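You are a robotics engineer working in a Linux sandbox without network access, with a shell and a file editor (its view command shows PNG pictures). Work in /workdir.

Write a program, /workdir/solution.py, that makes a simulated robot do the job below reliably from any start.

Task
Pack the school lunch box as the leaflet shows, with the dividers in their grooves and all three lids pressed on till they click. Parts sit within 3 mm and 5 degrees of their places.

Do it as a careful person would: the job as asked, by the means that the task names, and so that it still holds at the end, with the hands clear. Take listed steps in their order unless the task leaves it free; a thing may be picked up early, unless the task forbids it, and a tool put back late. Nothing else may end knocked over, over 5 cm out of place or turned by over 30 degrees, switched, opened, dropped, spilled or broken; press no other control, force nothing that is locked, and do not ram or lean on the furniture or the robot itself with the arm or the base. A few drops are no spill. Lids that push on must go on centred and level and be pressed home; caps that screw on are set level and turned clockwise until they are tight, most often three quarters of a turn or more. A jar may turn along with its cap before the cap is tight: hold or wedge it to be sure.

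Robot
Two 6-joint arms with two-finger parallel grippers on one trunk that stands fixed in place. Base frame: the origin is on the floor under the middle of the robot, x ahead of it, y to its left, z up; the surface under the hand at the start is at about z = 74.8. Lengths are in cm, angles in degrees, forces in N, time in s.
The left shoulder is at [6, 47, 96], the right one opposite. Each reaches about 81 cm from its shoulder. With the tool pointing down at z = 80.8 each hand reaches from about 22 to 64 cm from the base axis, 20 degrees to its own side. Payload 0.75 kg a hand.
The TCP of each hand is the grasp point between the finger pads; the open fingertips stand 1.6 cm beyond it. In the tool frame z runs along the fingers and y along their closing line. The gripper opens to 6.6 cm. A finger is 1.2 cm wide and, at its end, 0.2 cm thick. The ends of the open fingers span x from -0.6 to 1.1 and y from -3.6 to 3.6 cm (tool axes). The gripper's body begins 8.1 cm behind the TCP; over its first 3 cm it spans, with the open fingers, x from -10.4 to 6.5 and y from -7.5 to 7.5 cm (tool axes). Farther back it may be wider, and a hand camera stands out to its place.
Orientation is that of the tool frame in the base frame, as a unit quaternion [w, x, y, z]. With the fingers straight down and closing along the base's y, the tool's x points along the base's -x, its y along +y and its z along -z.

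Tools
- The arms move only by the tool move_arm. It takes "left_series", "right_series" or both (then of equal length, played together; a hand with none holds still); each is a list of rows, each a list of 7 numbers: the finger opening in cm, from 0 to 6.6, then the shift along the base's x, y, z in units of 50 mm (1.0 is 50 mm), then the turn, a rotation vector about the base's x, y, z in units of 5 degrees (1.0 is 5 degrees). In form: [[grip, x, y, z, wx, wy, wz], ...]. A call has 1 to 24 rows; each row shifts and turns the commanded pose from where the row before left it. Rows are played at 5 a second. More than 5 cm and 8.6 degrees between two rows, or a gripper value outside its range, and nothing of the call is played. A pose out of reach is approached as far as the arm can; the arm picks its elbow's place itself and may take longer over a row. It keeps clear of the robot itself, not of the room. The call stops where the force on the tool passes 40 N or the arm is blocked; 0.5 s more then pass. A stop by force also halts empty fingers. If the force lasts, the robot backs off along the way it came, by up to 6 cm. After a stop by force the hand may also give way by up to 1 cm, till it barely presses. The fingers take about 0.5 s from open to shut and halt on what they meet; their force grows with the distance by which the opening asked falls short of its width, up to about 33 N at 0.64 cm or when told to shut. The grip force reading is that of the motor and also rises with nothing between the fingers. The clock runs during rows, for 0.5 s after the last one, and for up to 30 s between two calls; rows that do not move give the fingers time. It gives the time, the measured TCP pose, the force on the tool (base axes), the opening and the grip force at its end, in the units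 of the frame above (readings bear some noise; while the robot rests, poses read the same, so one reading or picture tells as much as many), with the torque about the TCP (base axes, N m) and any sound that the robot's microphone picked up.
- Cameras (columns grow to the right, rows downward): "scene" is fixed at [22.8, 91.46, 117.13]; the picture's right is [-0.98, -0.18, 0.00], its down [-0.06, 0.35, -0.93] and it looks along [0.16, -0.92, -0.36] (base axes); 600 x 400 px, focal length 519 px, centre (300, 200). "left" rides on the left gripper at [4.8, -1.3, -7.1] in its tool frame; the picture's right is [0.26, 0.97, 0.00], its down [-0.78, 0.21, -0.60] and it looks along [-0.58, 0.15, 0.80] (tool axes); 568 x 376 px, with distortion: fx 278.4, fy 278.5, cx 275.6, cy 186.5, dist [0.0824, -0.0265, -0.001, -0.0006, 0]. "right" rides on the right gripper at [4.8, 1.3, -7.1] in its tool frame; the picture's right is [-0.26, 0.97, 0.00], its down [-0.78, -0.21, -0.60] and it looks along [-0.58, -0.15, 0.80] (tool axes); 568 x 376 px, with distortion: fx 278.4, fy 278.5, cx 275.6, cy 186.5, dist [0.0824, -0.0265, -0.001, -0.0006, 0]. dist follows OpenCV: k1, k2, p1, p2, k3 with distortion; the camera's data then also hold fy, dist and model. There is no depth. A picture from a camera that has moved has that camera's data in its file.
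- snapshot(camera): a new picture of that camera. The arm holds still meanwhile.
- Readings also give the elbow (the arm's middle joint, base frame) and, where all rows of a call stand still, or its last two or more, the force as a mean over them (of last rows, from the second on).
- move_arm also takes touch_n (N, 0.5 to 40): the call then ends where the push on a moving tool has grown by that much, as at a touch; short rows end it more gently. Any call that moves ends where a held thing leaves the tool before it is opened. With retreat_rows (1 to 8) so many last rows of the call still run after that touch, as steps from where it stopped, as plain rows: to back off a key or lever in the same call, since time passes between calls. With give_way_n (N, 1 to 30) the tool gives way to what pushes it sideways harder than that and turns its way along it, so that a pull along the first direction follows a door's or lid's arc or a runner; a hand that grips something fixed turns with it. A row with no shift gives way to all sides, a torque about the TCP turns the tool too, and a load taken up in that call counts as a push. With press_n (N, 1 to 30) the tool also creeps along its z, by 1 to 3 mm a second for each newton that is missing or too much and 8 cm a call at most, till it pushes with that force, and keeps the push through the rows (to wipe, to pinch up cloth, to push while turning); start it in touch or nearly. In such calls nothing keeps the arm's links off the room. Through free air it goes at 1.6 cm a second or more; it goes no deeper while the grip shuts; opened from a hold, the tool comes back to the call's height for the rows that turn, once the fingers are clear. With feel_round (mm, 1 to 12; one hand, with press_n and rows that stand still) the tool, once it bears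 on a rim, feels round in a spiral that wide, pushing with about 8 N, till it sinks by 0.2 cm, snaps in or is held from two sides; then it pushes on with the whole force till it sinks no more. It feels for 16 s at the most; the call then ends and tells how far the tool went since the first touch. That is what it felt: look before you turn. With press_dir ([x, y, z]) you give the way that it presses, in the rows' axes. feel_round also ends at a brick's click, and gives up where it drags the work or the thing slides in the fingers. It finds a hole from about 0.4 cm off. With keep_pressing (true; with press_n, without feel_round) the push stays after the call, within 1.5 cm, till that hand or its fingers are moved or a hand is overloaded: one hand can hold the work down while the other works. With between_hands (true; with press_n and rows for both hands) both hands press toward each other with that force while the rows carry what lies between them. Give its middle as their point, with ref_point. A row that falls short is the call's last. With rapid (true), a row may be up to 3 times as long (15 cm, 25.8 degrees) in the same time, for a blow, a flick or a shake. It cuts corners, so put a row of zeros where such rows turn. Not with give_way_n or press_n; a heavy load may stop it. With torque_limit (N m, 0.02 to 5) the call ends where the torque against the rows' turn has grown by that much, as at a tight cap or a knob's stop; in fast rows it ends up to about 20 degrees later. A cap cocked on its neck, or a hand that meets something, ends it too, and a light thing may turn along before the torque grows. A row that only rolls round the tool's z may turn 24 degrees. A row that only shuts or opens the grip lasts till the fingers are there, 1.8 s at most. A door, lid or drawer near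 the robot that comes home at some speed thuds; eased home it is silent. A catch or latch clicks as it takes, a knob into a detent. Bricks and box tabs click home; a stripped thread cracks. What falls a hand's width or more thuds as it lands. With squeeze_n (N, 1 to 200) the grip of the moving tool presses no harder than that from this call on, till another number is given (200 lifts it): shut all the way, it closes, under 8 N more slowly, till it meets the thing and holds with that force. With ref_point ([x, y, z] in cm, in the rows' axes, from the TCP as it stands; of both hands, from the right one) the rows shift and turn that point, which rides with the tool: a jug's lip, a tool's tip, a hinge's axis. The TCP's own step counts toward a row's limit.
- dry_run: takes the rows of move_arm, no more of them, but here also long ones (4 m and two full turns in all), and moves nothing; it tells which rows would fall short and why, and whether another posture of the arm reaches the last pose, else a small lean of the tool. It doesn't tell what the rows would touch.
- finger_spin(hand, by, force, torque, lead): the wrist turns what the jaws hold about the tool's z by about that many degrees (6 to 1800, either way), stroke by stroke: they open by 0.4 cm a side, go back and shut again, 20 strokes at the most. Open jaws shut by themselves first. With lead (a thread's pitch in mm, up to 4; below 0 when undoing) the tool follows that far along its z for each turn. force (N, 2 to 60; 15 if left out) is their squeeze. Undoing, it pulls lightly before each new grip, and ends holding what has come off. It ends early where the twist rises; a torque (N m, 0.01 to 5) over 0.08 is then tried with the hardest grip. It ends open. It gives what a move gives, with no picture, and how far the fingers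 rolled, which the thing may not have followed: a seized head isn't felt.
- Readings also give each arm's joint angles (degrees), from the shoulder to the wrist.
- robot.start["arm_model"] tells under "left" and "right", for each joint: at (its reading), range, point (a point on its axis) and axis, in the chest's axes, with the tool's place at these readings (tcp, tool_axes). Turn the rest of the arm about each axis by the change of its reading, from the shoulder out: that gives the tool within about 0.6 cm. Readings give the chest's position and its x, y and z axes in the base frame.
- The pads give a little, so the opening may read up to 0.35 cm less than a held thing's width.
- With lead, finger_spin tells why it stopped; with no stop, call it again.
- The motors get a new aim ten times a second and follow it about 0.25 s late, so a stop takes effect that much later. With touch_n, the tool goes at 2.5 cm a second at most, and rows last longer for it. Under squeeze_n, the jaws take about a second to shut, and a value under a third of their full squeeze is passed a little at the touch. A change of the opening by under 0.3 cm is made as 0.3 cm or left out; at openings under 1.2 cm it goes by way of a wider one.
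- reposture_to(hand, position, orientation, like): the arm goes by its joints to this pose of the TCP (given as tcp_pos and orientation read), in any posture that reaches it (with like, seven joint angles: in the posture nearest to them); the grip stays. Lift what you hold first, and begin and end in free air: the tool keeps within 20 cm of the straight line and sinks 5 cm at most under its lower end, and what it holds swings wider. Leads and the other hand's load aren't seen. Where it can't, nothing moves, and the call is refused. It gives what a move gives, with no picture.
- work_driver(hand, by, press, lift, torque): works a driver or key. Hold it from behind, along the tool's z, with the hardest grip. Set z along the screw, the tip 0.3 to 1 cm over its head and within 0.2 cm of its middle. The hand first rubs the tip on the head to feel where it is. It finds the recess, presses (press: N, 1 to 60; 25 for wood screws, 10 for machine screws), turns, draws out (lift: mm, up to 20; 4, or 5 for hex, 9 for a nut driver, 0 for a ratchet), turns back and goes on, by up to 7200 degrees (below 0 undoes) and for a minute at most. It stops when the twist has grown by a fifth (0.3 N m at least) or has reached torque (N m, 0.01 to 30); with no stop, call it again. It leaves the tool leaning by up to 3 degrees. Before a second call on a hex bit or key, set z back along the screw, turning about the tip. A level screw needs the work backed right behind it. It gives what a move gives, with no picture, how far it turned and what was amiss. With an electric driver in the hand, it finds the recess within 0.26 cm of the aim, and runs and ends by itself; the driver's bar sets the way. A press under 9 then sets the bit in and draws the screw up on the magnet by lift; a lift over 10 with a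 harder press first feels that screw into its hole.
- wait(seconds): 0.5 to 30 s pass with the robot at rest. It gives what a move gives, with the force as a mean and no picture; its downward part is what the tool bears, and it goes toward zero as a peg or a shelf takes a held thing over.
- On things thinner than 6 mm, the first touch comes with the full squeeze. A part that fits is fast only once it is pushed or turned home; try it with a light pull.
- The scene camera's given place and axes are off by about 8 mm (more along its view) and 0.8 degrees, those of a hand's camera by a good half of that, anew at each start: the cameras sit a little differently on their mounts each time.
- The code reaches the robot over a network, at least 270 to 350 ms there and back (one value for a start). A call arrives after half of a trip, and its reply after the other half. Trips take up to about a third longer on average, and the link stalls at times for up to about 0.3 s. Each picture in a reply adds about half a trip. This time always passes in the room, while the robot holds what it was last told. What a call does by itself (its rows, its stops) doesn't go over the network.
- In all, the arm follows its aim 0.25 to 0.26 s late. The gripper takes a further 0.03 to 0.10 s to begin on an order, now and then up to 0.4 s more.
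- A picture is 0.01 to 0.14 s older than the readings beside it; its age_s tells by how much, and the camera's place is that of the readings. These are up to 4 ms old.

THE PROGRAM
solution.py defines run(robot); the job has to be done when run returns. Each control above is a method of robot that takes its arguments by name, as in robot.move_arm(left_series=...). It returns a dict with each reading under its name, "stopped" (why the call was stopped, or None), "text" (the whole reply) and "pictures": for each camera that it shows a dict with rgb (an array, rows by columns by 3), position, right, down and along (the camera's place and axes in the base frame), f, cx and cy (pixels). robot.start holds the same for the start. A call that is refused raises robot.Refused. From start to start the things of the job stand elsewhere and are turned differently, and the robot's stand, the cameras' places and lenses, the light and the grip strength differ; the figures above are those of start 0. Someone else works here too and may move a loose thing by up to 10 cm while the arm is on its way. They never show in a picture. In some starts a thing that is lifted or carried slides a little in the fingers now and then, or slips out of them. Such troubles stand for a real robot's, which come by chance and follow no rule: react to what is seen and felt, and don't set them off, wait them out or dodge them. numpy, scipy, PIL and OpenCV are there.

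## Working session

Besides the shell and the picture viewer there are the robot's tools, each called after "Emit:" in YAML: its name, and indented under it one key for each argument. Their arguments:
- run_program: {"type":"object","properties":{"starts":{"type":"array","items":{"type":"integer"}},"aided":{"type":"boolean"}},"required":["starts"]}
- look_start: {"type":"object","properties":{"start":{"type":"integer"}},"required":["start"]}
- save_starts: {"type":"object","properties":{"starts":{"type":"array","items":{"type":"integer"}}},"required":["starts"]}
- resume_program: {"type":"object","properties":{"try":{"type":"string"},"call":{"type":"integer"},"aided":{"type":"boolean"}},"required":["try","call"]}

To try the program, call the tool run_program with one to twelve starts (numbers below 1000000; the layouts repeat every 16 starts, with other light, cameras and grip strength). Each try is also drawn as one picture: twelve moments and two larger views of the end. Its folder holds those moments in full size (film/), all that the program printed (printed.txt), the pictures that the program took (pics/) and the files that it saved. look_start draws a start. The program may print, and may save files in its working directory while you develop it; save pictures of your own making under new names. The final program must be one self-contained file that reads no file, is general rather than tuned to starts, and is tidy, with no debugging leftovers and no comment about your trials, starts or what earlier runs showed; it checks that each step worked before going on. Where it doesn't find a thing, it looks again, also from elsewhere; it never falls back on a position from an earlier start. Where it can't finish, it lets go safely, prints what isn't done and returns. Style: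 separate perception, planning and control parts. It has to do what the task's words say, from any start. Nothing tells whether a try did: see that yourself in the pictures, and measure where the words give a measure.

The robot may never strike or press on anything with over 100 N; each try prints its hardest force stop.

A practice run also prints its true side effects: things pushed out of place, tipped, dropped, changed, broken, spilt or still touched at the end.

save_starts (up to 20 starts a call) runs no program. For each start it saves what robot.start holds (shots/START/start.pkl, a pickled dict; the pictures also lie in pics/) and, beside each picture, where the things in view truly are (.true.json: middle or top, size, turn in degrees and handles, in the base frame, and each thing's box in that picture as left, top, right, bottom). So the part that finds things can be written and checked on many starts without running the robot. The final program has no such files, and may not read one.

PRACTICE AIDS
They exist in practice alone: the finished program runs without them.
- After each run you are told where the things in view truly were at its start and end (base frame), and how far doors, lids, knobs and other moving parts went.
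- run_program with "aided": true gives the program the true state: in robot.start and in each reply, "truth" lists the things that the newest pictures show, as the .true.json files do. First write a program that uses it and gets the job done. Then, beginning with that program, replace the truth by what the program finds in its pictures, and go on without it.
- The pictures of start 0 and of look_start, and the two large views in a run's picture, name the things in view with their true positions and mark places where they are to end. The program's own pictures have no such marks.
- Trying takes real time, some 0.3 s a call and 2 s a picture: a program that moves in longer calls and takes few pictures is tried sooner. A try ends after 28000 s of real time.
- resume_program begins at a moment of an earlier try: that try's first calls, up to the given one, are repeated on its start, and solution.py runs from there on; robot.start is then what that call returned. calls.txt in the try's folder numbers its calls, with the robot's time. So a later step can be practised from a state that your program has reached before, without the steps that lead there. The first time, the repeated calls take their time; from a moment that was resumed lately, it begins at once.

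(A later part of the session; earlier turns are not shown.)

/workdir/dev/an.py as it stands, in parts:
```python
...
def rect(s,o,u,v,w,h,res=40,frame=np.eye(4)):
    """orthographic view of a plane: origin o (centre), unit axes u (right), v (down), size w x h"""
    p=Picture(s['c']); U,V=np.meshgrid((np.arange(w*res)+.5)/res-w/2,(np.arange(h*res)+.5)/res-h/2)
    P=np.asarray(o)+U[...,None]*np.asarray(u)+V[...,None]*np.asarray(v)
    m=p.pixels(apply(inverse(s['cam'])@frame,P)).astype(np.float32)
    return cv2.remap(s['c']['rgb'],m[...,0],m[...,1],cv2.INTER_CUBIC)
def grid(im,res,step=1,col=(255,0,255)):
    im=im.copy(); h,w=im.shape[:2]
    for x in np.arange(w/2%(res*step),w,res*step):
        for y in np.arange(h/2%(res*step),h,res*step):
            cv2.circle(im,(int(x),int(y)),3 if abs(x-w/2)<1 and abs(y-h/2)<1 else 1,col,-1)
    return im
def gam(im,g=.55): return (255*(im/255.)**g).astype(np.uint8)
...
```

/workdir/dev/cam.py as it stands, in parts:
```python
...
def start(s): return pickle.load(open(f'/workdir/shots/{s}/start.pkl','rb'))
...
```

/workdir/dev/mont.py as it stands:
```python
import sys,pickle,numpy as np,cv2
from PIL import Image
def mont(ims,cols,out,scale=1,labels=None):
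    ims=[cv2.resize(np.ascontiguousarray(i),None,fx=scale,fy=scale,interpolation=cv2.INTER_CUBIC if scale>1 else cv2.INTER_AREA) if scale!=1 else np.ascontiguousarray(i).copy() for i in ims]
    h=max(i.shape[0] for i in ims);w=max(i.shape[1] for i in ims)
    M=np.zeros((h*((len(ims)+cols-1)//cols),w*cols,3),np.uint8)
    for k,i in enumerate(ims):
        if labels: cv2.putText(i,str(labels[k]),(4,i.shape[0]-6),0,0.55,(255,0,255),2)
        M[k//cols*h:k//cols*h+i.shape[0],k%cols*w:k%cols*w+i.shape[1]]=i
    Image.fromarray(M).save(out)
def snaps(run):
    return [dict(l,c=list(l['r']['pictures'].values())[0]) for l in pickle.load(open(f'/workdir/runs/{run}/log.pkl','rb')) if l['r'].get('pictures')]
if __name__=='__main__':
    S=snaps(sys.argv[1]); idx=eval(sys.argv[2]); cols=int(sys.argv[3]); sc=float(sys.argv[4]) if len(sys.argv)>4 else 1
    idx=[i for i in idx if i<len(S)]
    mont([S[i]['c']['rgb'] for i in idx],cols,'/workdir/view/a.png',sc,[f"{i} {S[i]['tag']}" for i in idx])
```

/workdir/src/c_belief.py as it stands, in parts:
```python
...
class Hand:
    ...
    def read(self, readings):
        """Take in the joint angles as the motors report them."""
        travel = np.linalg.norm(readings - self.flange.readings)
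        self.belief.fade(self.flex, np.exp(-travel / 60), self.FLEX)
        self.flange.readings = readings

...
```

View /workdir/view/a.png

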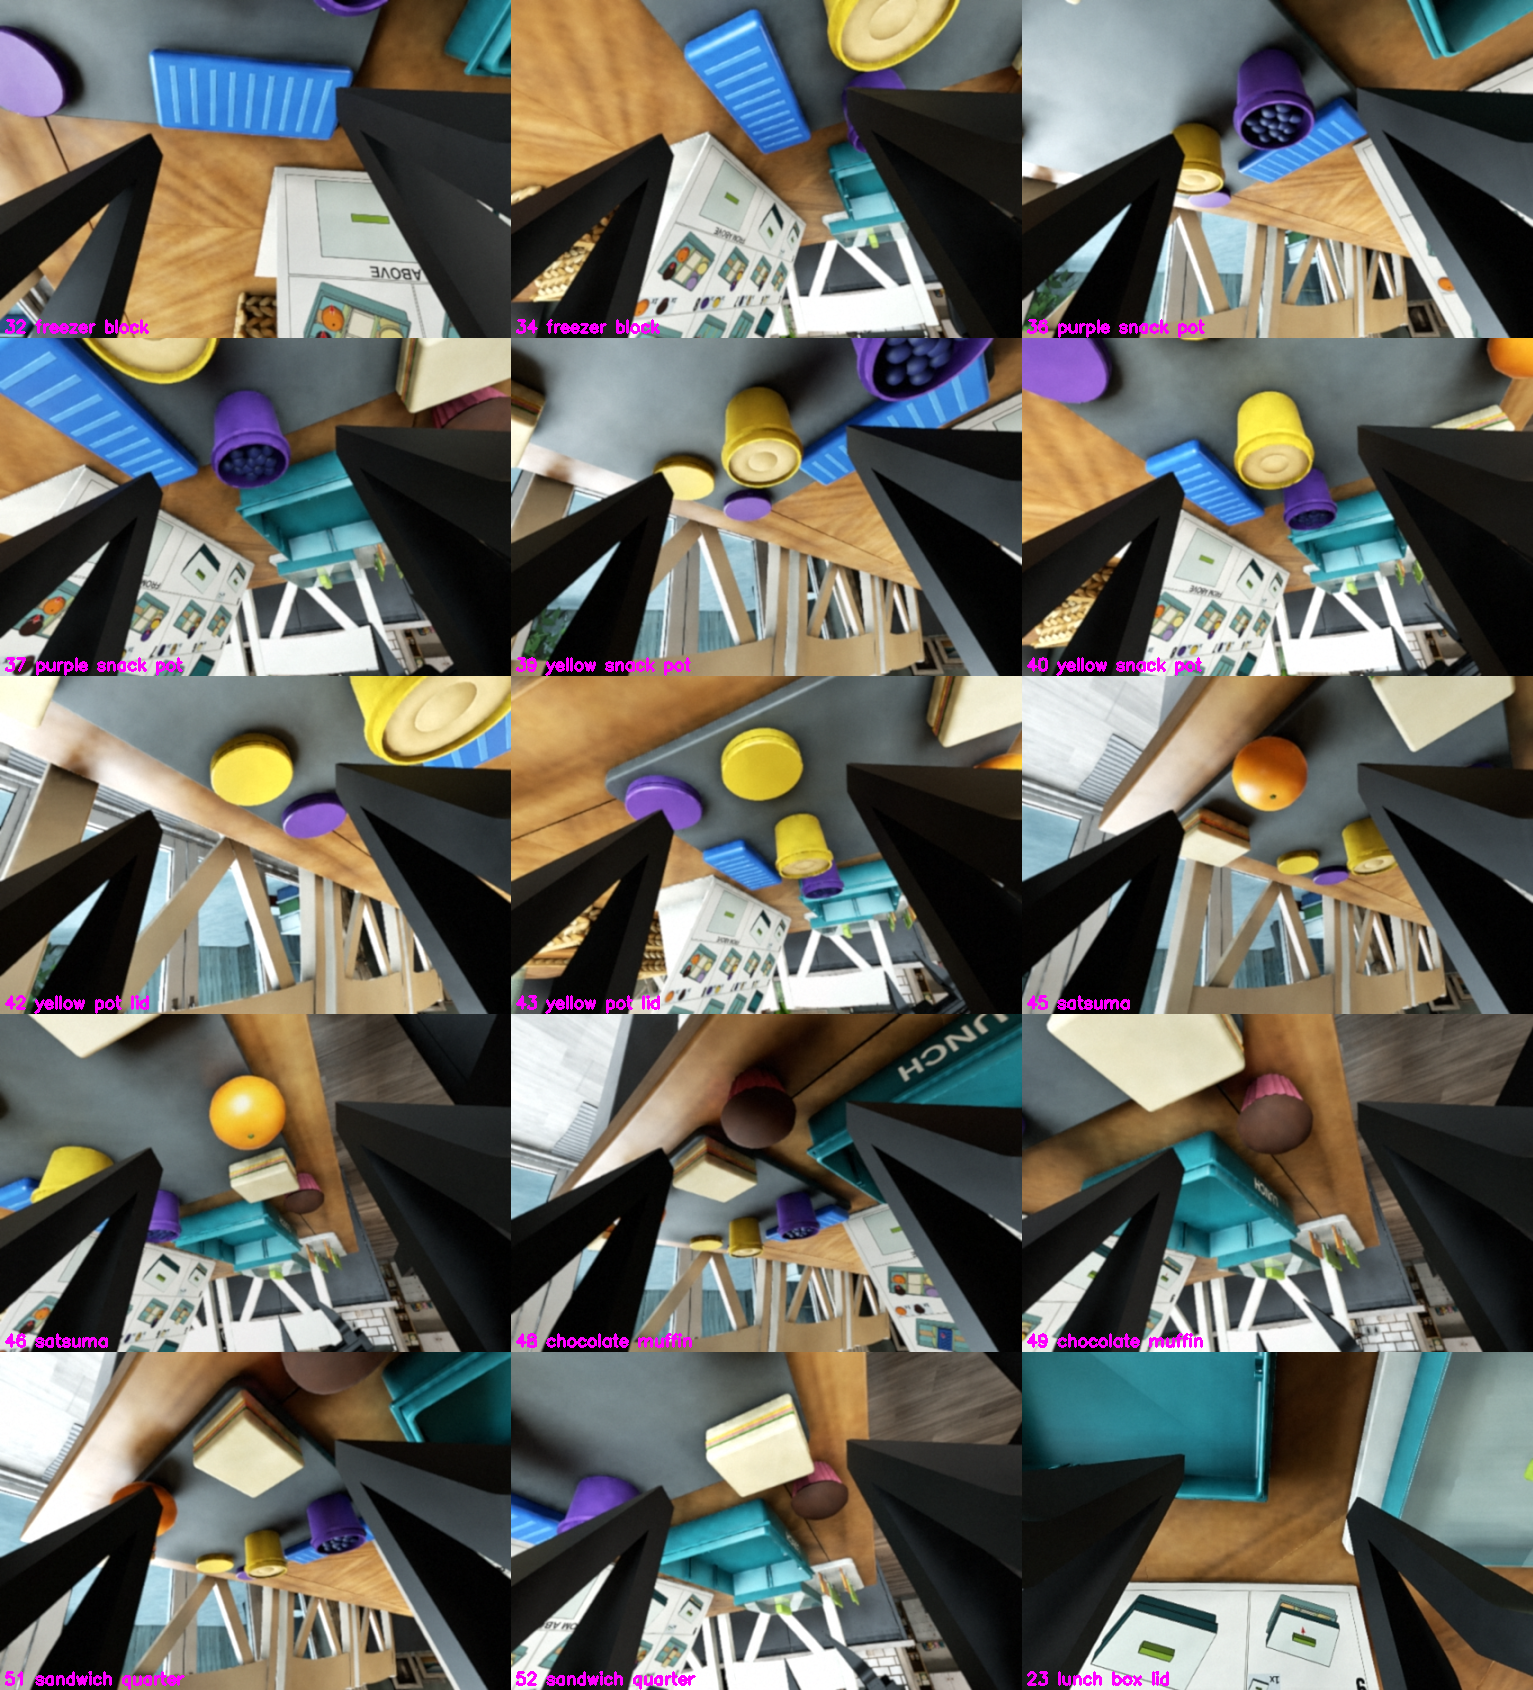

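```bash
cd /workdir; ls shots/0 shots/0/pics; python3 - <<'E'
import sys; sys.path.insert(0,'dev')
from mont import *
ims=[]
for s in range(16):
    d=pickle.load(open(f'shots/{s}/start.pkl','rb')); ims.append(d['pictures']['right']['rgb'][:250])
mont(ims,4,'view/a.png',.68,list(range(16)))
E
```

```text
shots/0:
pics
start.pkl

shots/0/pics:
000_left.json
000_left.png
000_left.true.json
000_right.json
000_right.png
000_right.true.json
000_scene.json
000_scene.png
000_scene.true.json
```

View /workdir/view/a.png

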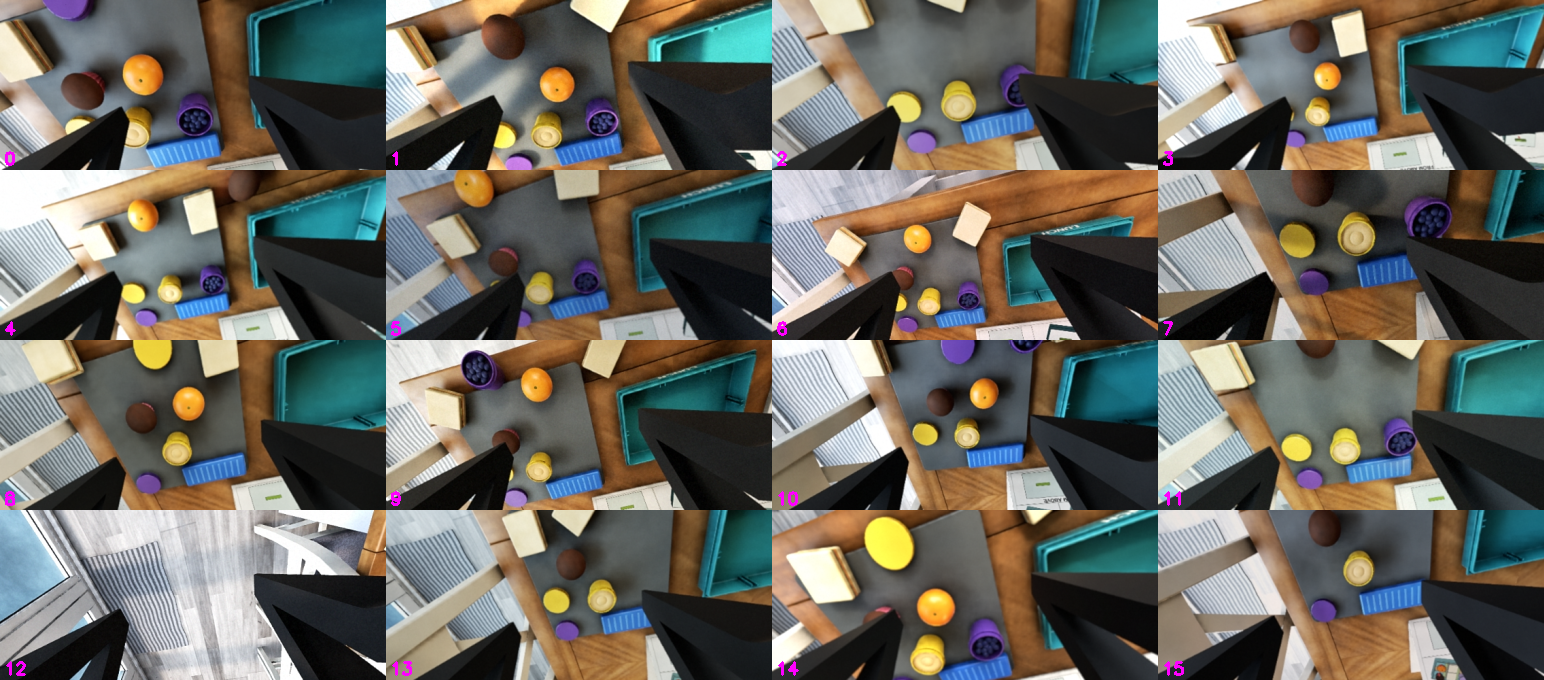

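```bash
cd /workdir; python3 - <<'E'
import json,pickle,numpy as np,cv2,glob
from collections import defaultdict
print(json.load(open('shots/0/pics/000_right.true.json')) if 0 else open('shots/0/pics/000_right.true.json').read()[:700])
D=defaultdict(list)
for s in range(16):
    d=pickle.load(open(f'shots/{s}/start.pkl','rb'))
    for cam in ('left','right','scene'):
        rgb=cv2.GaussianBlur(d['pictures'][cam]['rgb'],(0,0),.8); hsv=cv2.cvtColor(rgb.astype(np.float32)/255,cv2.COLOR_RGB2HSV)
        T=json.load(open(f'shots/{s}/pics/000_{cam}.true.json'))
        T=T['things'] if isinstance(T,dict) else T
        for t in T:
            k=[k for k in t if 'box' in k]
            if not k: continue
            l,tp,r,b=t[k[0]]
            if l<1 or tp<1 or r>rgb.shape[1]-2 or b>rgb.shape[0]-2: continue
            cx,cy,w,h=(l+r)/2,(tp+b)/2,(r-l)*.15,(b-tp)*.15
            p=hsv[int(cy-h):int(cy+h)+1,int(cx-w):int(cx+w)+1].reshape(-1,3); m=np.median(p,0)
            D[t['name']].append((s,cam[0],int(m[0]),int(m[1]*100),int(m[2]*255)))
for n in ['chocolate muffin','satsuma','sandwich quarter','yellow pot lid','purple pot lid','freezer block']:
    print(n,' '.join(f'{c}{h}/{s}/{v}' for _,c,h,s,v in D[n]))
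E
```

```text
{"time_s": 0.0, "things": [{"name": "teal lunch box", "centre": [46.2, 3.8, 77.1], "size": [22.4, 16.4, 4.6], "yaw": -90.0, "tilt": 0, "foot_top_z": [74.8, 79.4], "box": [361, -11, 572, 189]}, {"name": "long divider", "centre": [34.7, 38.8, 78.0], "size": [0.8, 14.9, 4.1], "yaw": 0.0, "tilt": 0, "foot_top_z": [76.0, 80.1]}, {"name": "short divider", "centre": [34.4, 24.6, 78.0], "size": [0.3, 6.6, 4.1], "yaw": 0.0, "tilt": 0, "foot_top_z": [76.0, 80.1]}, {"name": "long divider", "centre": [39.0, 38.8, 78.0], "size": [0.8, 14.9, 4.1], "yaw": 0.0, "tilt": 0, "foot_top_z": [76.0, 80.1]}, {"name": "short divider", "centre": [38.7, 24.6, 78.0], "size": [0.3, 6.6, 4.1], "yaw": 0.0, "tilt": 0, "foo
chocolate muffin r16/58/73 s11/78/40 r18/60/81 s15/75/51 s17/65/79 r16/52/84 s15/44/75 l19/47/65 s5/80/13 r17/55/69 s19/61/74 r16/61/105 s17/66/70 s16/73/40 r19/60/75 s16/67/58 r18/62/72 s17/57/94 r15/49/66 s14/38/84 s19/57/76 s14/77/55 r18/54/78 s18/43/79 r18/40/83 s19/64/82 s13/44/75
satsuma r36/81/248 s26/91/194 r35/82/253 s26/86/207 l44/75/236 s37/78/254 r41/76/255 s38/75/252 r41/75/253 s24/93/131 s28/83/217 r42/75/254 s34/82/220 s24/90/161 r37/82/248 s33/82/211 r36/81/247 s38/79/254 r37/82/247 s41/74/254 s36/79/237 s25/90/195 s40/76/242 r43/81/255 s32/83/225 s35/77/238
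sandwich quarter s40/43/147 s34/47/112 s42/41/174 s32/62/171 s43/21/235 s39/46/166 r44/16/252 r33/0/255 s44/18/173 s59/7/255 r51/14/250 r59/4/255 s46/33/70 s41/25/118 r49/12/201 s40/39/180 s41/43/142 r34/21/253 r43/14/254 s41/25/212 s42/24/203 s41/47/97 s38/52/106 s39/39/153 s38/42/155 r44/17/244 s38/30/236 s39/19/254 s49/23/171 s59/1/255 r54/13/238 s47/16/227 s40/41/184 l33/50/158 s33/34/189 s29/57/139 s52/16/230 s59/12/245 r59/9/255 s43/35/173 s35/50/132 s40/20/210 s39/13/238
yellow pot lid r56/25/255 s49/19/209 r59/62/254 s50/55/194 r54/53/238 s57/50/253 r41/63/126 s49/76/225 r55/59/254 s49/19/178 r47/59/100 s47/76/155 r48/70/254 s48/63/215 r46/76/157 s39/14/170 s49/68/212 r50/51/214 s49/75/254 r50/73/220 s49/79/209 r53/65/248 s52/65/228 s39/29/237 r51/71/222 s51/73/232 r57/70/255 s48/64/213 s49/77/218
purple pot lid s205/6/248 r283/44/231 s275/17/211 r266/43/199 s268/40/207 r262/49/197 s269/43/126 r263/48/213 s189/2/222 r260/51/165 s264/45/170 r277/55/166 s270/48/146 r262/59/103 s225/2/208 r269/51/154 s271/47/132 r268/34/207 s276/51/175 s258/65/168 r269/51/183 s264/52/153 s270/19/206 r264/54/168 s265/52/166 r268/54/190 s266/48/129 r262/59/145 s265/59/123
freezer block r210/68/228 s188/14/252 r215/73/211 s207/41/243 l212/54/151 r212/63/207 s213/51/219 r210/67/240 s215/67/194 r210/71/239 s186/7/246 r214/71/176 s212/56/218 r213/66/212 s209/48/200 r215/77/160 s184/6/252 r213/70/198 s214/60/173 r211/68/210 s211/64/202 r213/72/223 s215/76/212 r207/60/212 s213/64/205 s212/36/213 r211/67/202 s212/64/208 r216/72/209 s217/60/185 r213/72/202 s214/73/186
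```

```bash
cd /workdir; cat > dev/t10.py <<'E'
exec(open('/workdir/dev/an.py').read())
def side_view(s,name,w=8,h=8,res=45,k=None):
    ts=[t for t in s['r']['truth'] if t['name']==name]
    cam=s['cam']; t=min(ts,key=lambda t:np.linalg.norm(np.cross(np.array(t['centre'])-cam[:3,3],cam[:3,2]))/np.linalg.norm(np.array(t['centre'])-cam[:3,3]))
    c=np.array(t['centre']); d=c-cam[:3,3]; d/=np.linalg.norm(d); u=np.cross(d,Z); u/=np.linalg.norm(u); v=np.cross(d,u)
    return gam(rect(s,c,u,v,w,h,res),.7), round(np.degrees(np.arcsin(-d[2])))
S=snaps('007_start4'); S6=snaps('007_start6')
ims=[];lab=[]
for SS,i in [(S,36),(S,37),(S,39),(S,40),(S,42),(S,43),(S,45),(S,46),(S,48),(S,49),(S6,47),(S6,48),(S,51),(S,52),(S6,50),(S6,51)]:
    im,e=side_view(SS[i],SS[i]['tag'],9,9,40); ims.append(grid(im,40)); lab.append(f'{i} elev {e}')
mont(ims,4,'view/a.png',1,lab)
E
python3 dev/t10.py
```

```text
(no output)
```

View /workdir/view/a.png

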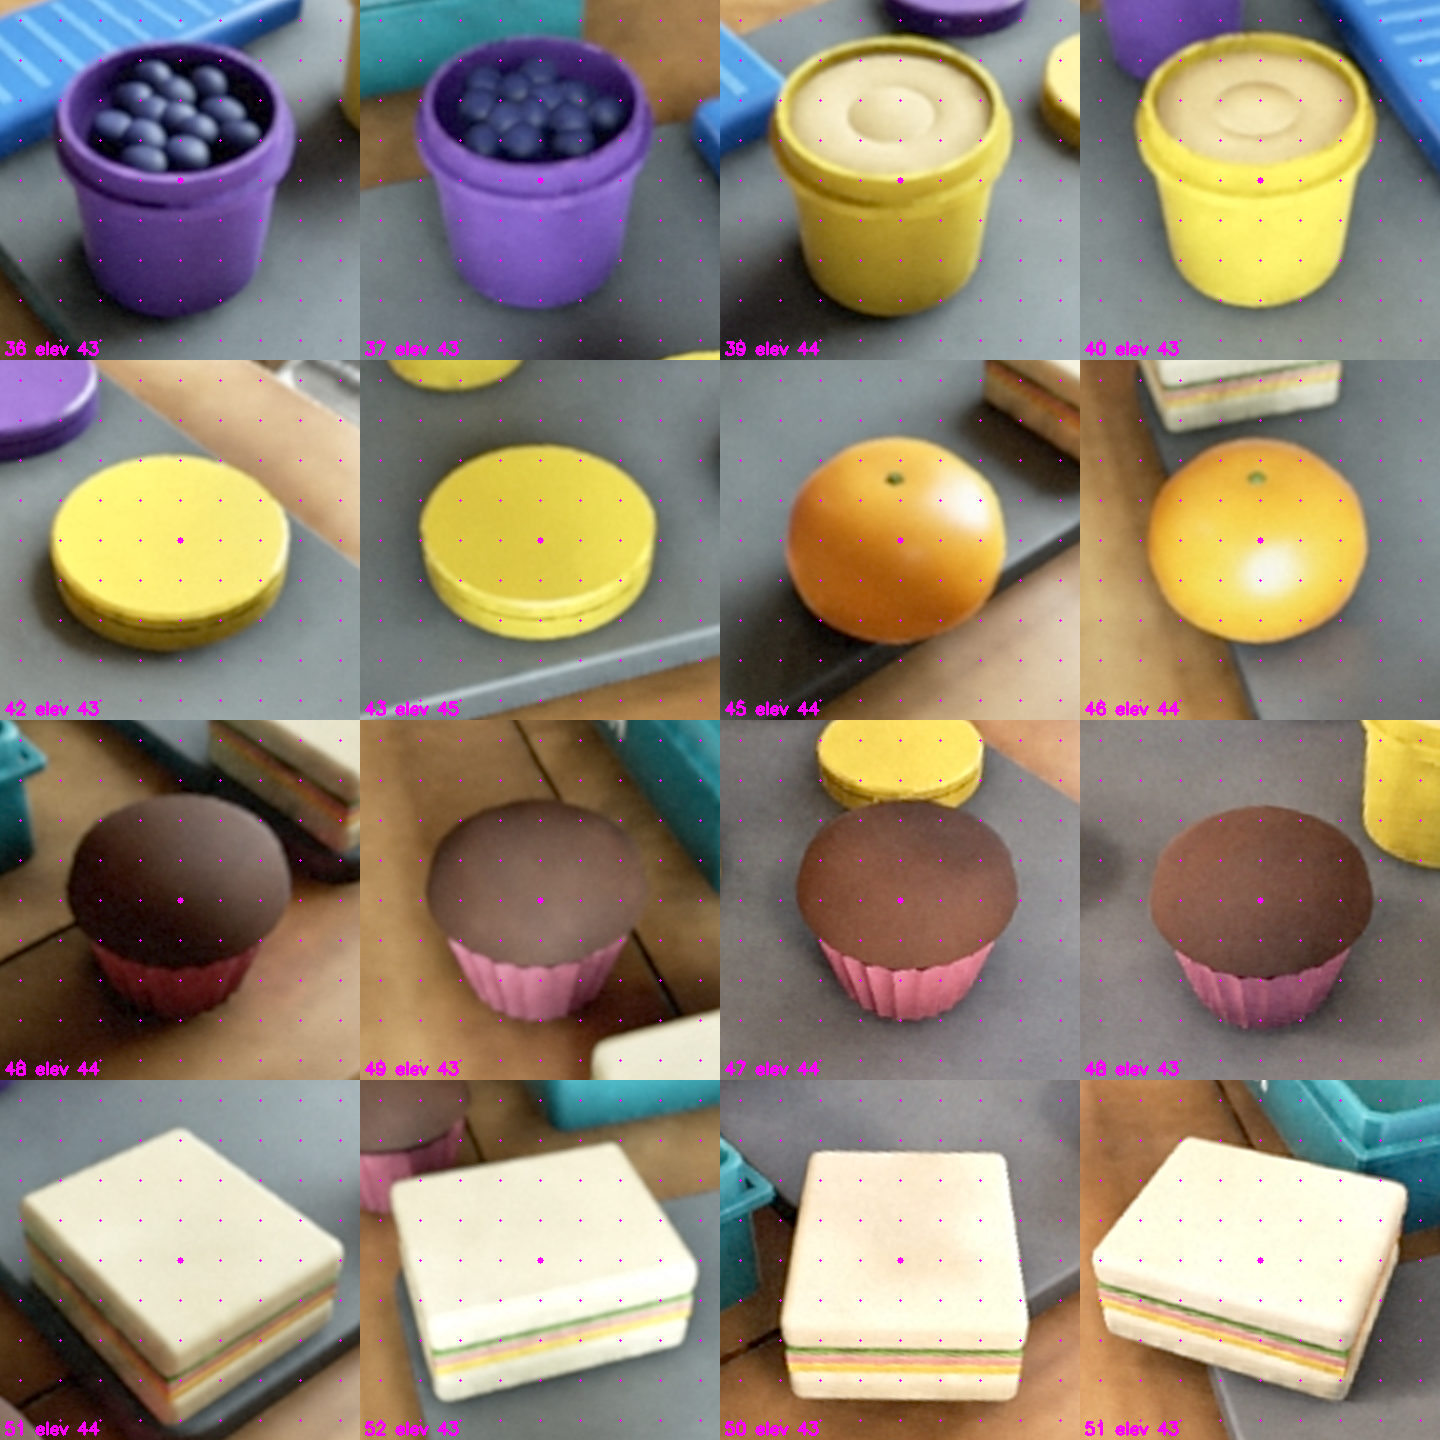

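```bash
cd /workdir; cat > dev/t11.py <<'E'
exec(open('/workdir/dev/t10.py').read().split('S=snaps')[0])
S=snaps('007_start4'); S6=snaps('007_start14')
ims=[];lab=[]
for SS,i,w,r in [(S,21,30,17),(S,22,30,17),(S,24,30,17),(S6,26,30,17),(S6,28,30,17),(S6,29,30,17),(S,12,20,25),(S,13,20,25),(S6,18,20,25),(S,17,12,42),(S,18,12,42),(S6,22,12,42)]:
    im,e=side_view(SS[i],SS[i]['tag'],w,int(w*.75),r); ims.append(im); lab.append(f'{i} elev {e}')
mont(ims,3,'view/a.png',1,lab)
E
python3 dev/t11.py
```

```text
(no output)
```

View /workdir/view/a.png

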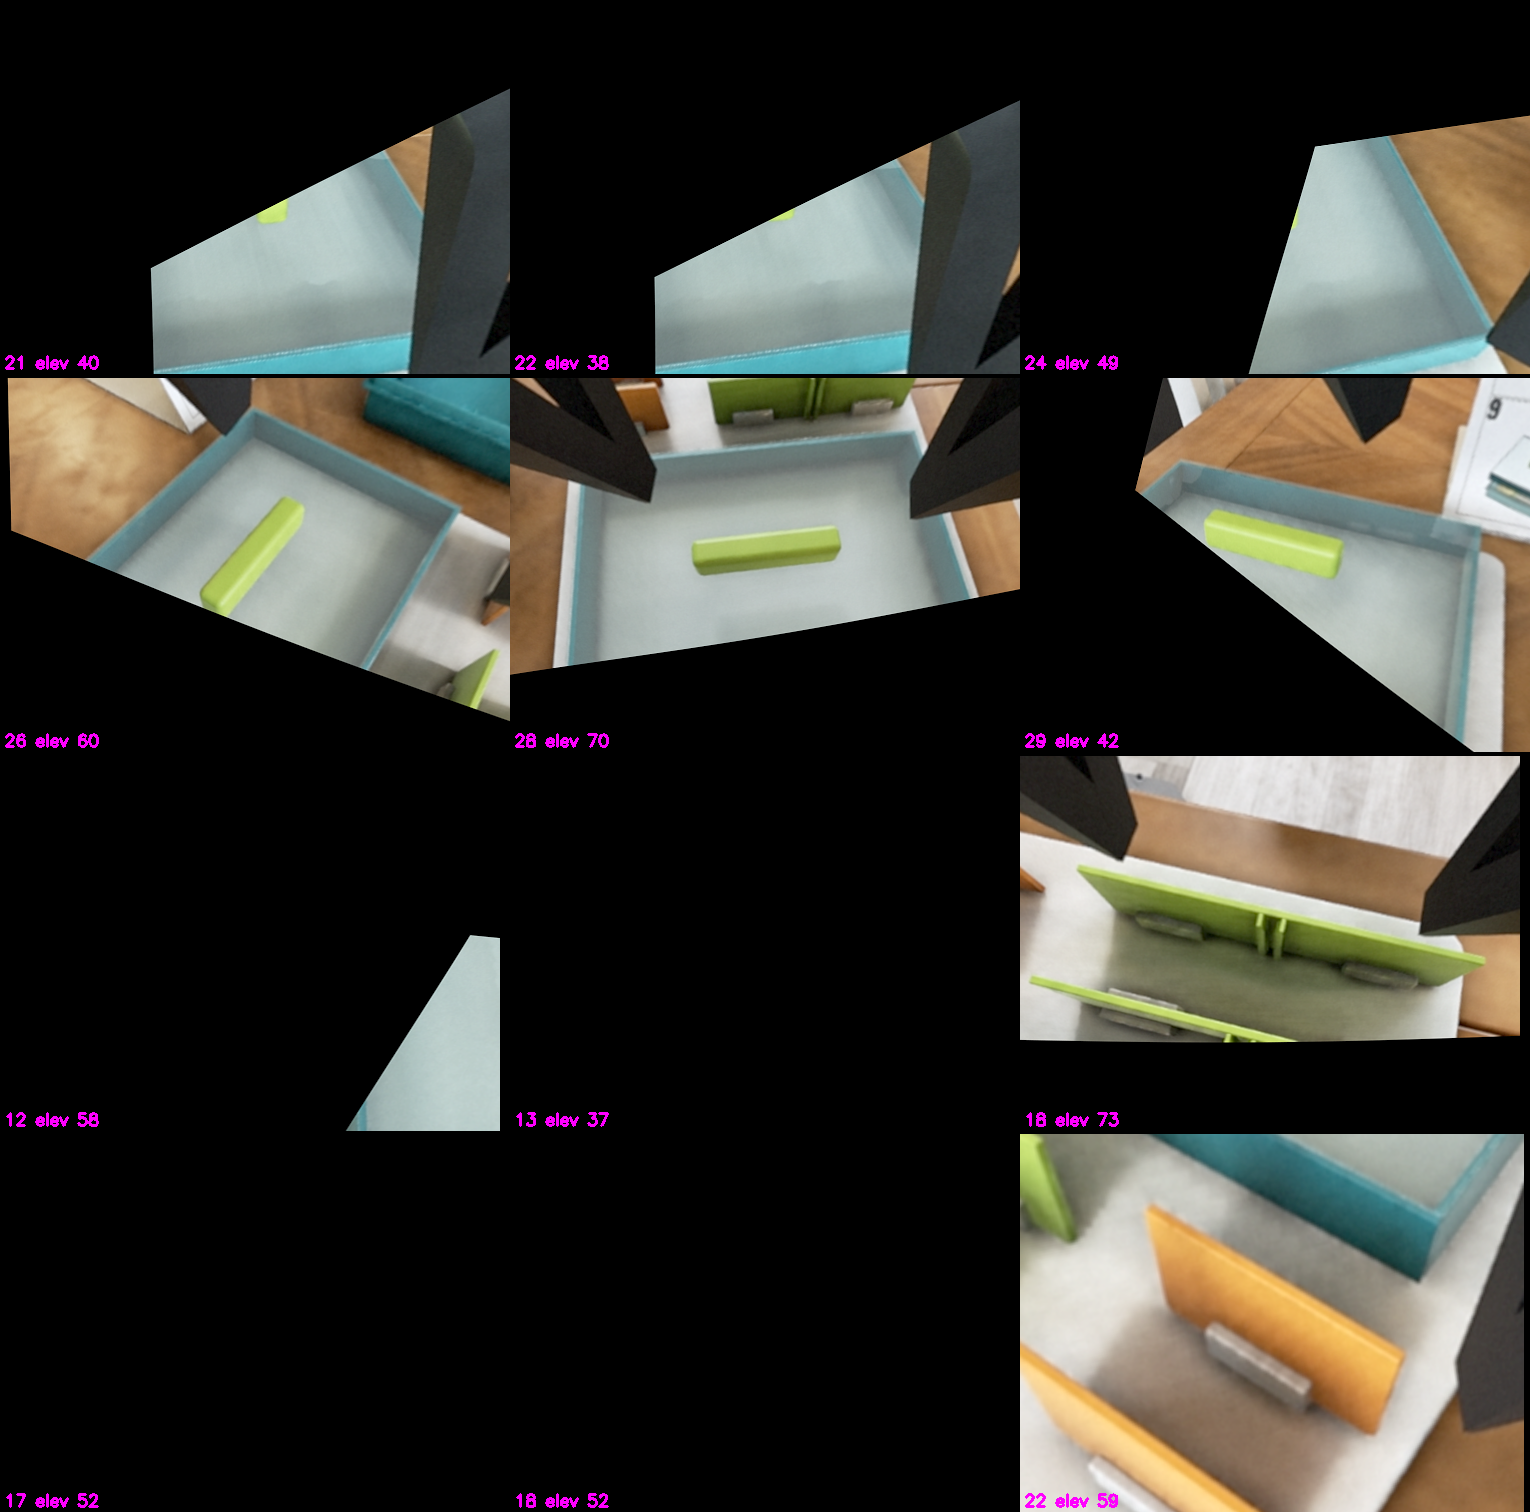

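```bash
cd /workdir; python3 - <<'E'
import json,numpy as np
for s in range(16):
    T={}
    for cam in ('left','right','scene'):
        for t in json.load(open(f'shots/{s}/pics/000_{cam}.true.json'))['things']: T[(t['name'],tuple(t['centre']))]=t
    b=[t for t in T.values() if t['name']=='teal lunch box'][0]; bx,by=b['centre'][:2]
    out=f'{s:2d} box {bx},{by} y{b["yaw"]+90:.0f}|'
    for t in T.values():
        n=t['name']; x,y,z=t['centre']; r=np.hypot(x-6,y+47)
        sh={'freezer block':'frz','purple pot lid':'pl','yellow pot lid':'yl','purple snack pot':'pp','yellow snack pot':'yp','satsuma':'sat','chocolate muffin':'muf','sandwich quarter':'sw','lunch box lid':'LID'}.get(n)
        if not sh: continue
        if sh in('frz','LID'): out+=f' {sh} {x},{y} y{t["yaw"]:.0f}'
        elif t['tilt']>1 or t['foot_top_z'][0]<75.8 or (r>58): out+=f' [{sh} {x},{y} t{t["tilt"]} z{t["foot_top_z"][0]}'+(f' y{t["yaw"]:.0f}' if sh=='sw' else '')+']'
    print(out)
E
```

```text
 0 box 46.2,3.8 y0| frz 57.5,-20.4 y0 [sw 33.2,-6.5 t0 z74.8 y9] [pl 31.0,-27.2 t21 z74.4] LID 51.4,33.8 y-90
 1 box 46.2,13.8 y0| frz 56.5,-10.6 y0 [sw 30.5,-31.3 t17 z74.8 y174] [pp 48.0,-6.6 t0 z76.0] LID 51.4,43.8 y-90
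 2 box 51.2,3.8 y0| frz 62.5,-20.4 y0 [sat 36.7,4.9 t0 z74.8] LID 55.8,35.1 y-92
 3 box 46.2,3.8 y0| frz 57.5,-20.4 y0 [sw 31.4,-41.3 t18 z74.8 y-99] [pp 31.1,2.3 t0 z74.8] LID 50.7,33.7 y-92
 4 box 46.2,3.8 y0| frz 57.5,-20.4 y0 [muf 32.7,-7.7 t0 z74.8] LID 51.0,35.9 y-89
 5 box 46.2,3.8 y0| frz 56.2,-20.8 y3 [sat 28.7,-30.5 t22 z73.8] LID 51.4,33.8 y-90
 6 box 46.2,3.8 y0| frz 57.5,-20.4 y0 LID 50.8,37.0 y-87
 7 box 46.2,3.8 y0| frz 56.8,-21.2 y-1 [sw 32.4,-6.5 t0 z74.8 y-47] [sw 29.4,-37.5 t20 z74.8 y179] LID 51.4,33.8 y-90
 8 box 46.2,3.8 y0| frz 57.5,-20.4 y0 [sw 30.2,-40.2 t19 z74.8 y4] [pp 30.4,-1.8 t0 z74.8] LID 51.4,33.8 y-90
 9 box 46.2,-6.2 y0| frz 57.5,-30.4 y0 [sw 31.7,-18.5 t0 z74.8 y-126] [pp 29.4,-38.6 t19 z74.4] LID 50.9,25.6 y-91
10 box 51.2,-6.2 y0| frz 62.5,-30.4 y0 [sw 37.8,-17.0 t0 z74.8 y-172] [sw 37.4,-51.1 t20 z74.8 y90] LID 56.4,23.8 y-90
11 box 51.2,-1.2 y0| frz 61.8,-25.4 y-3 [sw 37.0,-45.0 t17 z74.8 y177] [sat 35.5,-9.3 t0 z74.8] LID 56.4,28.8 y-90
12 box 56.2,8.8 y0| frz 67.5,-15.4 y0 [sw 43.1,-1.9 t0 z74.8 y-20] [sw 43.7,-36.3 t14 z74.8 y61] [pp 59.0,-11.4 t0 z76.0] [yp 59.0,-21.2 t0 z76.0] [pl 67.5,-31.0 t0 z76.0] LID 61.4,38.8 y-90
13 box 46.2,8.8 y0| frz 57.5,-15.4 y0 [pp 29.4,-13.7 t20 z74.4] [sat 32.2,-0.3 t0 z74.8] LID 51.4,38.8 y-90
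14 box 46.2,13.8 y0| frz 57.5,-10.4 y0 [sw 32.0,4.0 t0 z74.8 y111] [pp 49.0,-6.4 t0 z76.0] LID 51.4,43.8 y-90
15 box 46.2,-6.2 y0| frz 56.9,-30.6 y-1 [sw 31.0,-50.7 t14 z74.8 y134] [pp 30.5,-2.4 t0 z74.8] [sat 30.2,-16.7 t0 z74.8] LID 51.4,23.8 y-90
```

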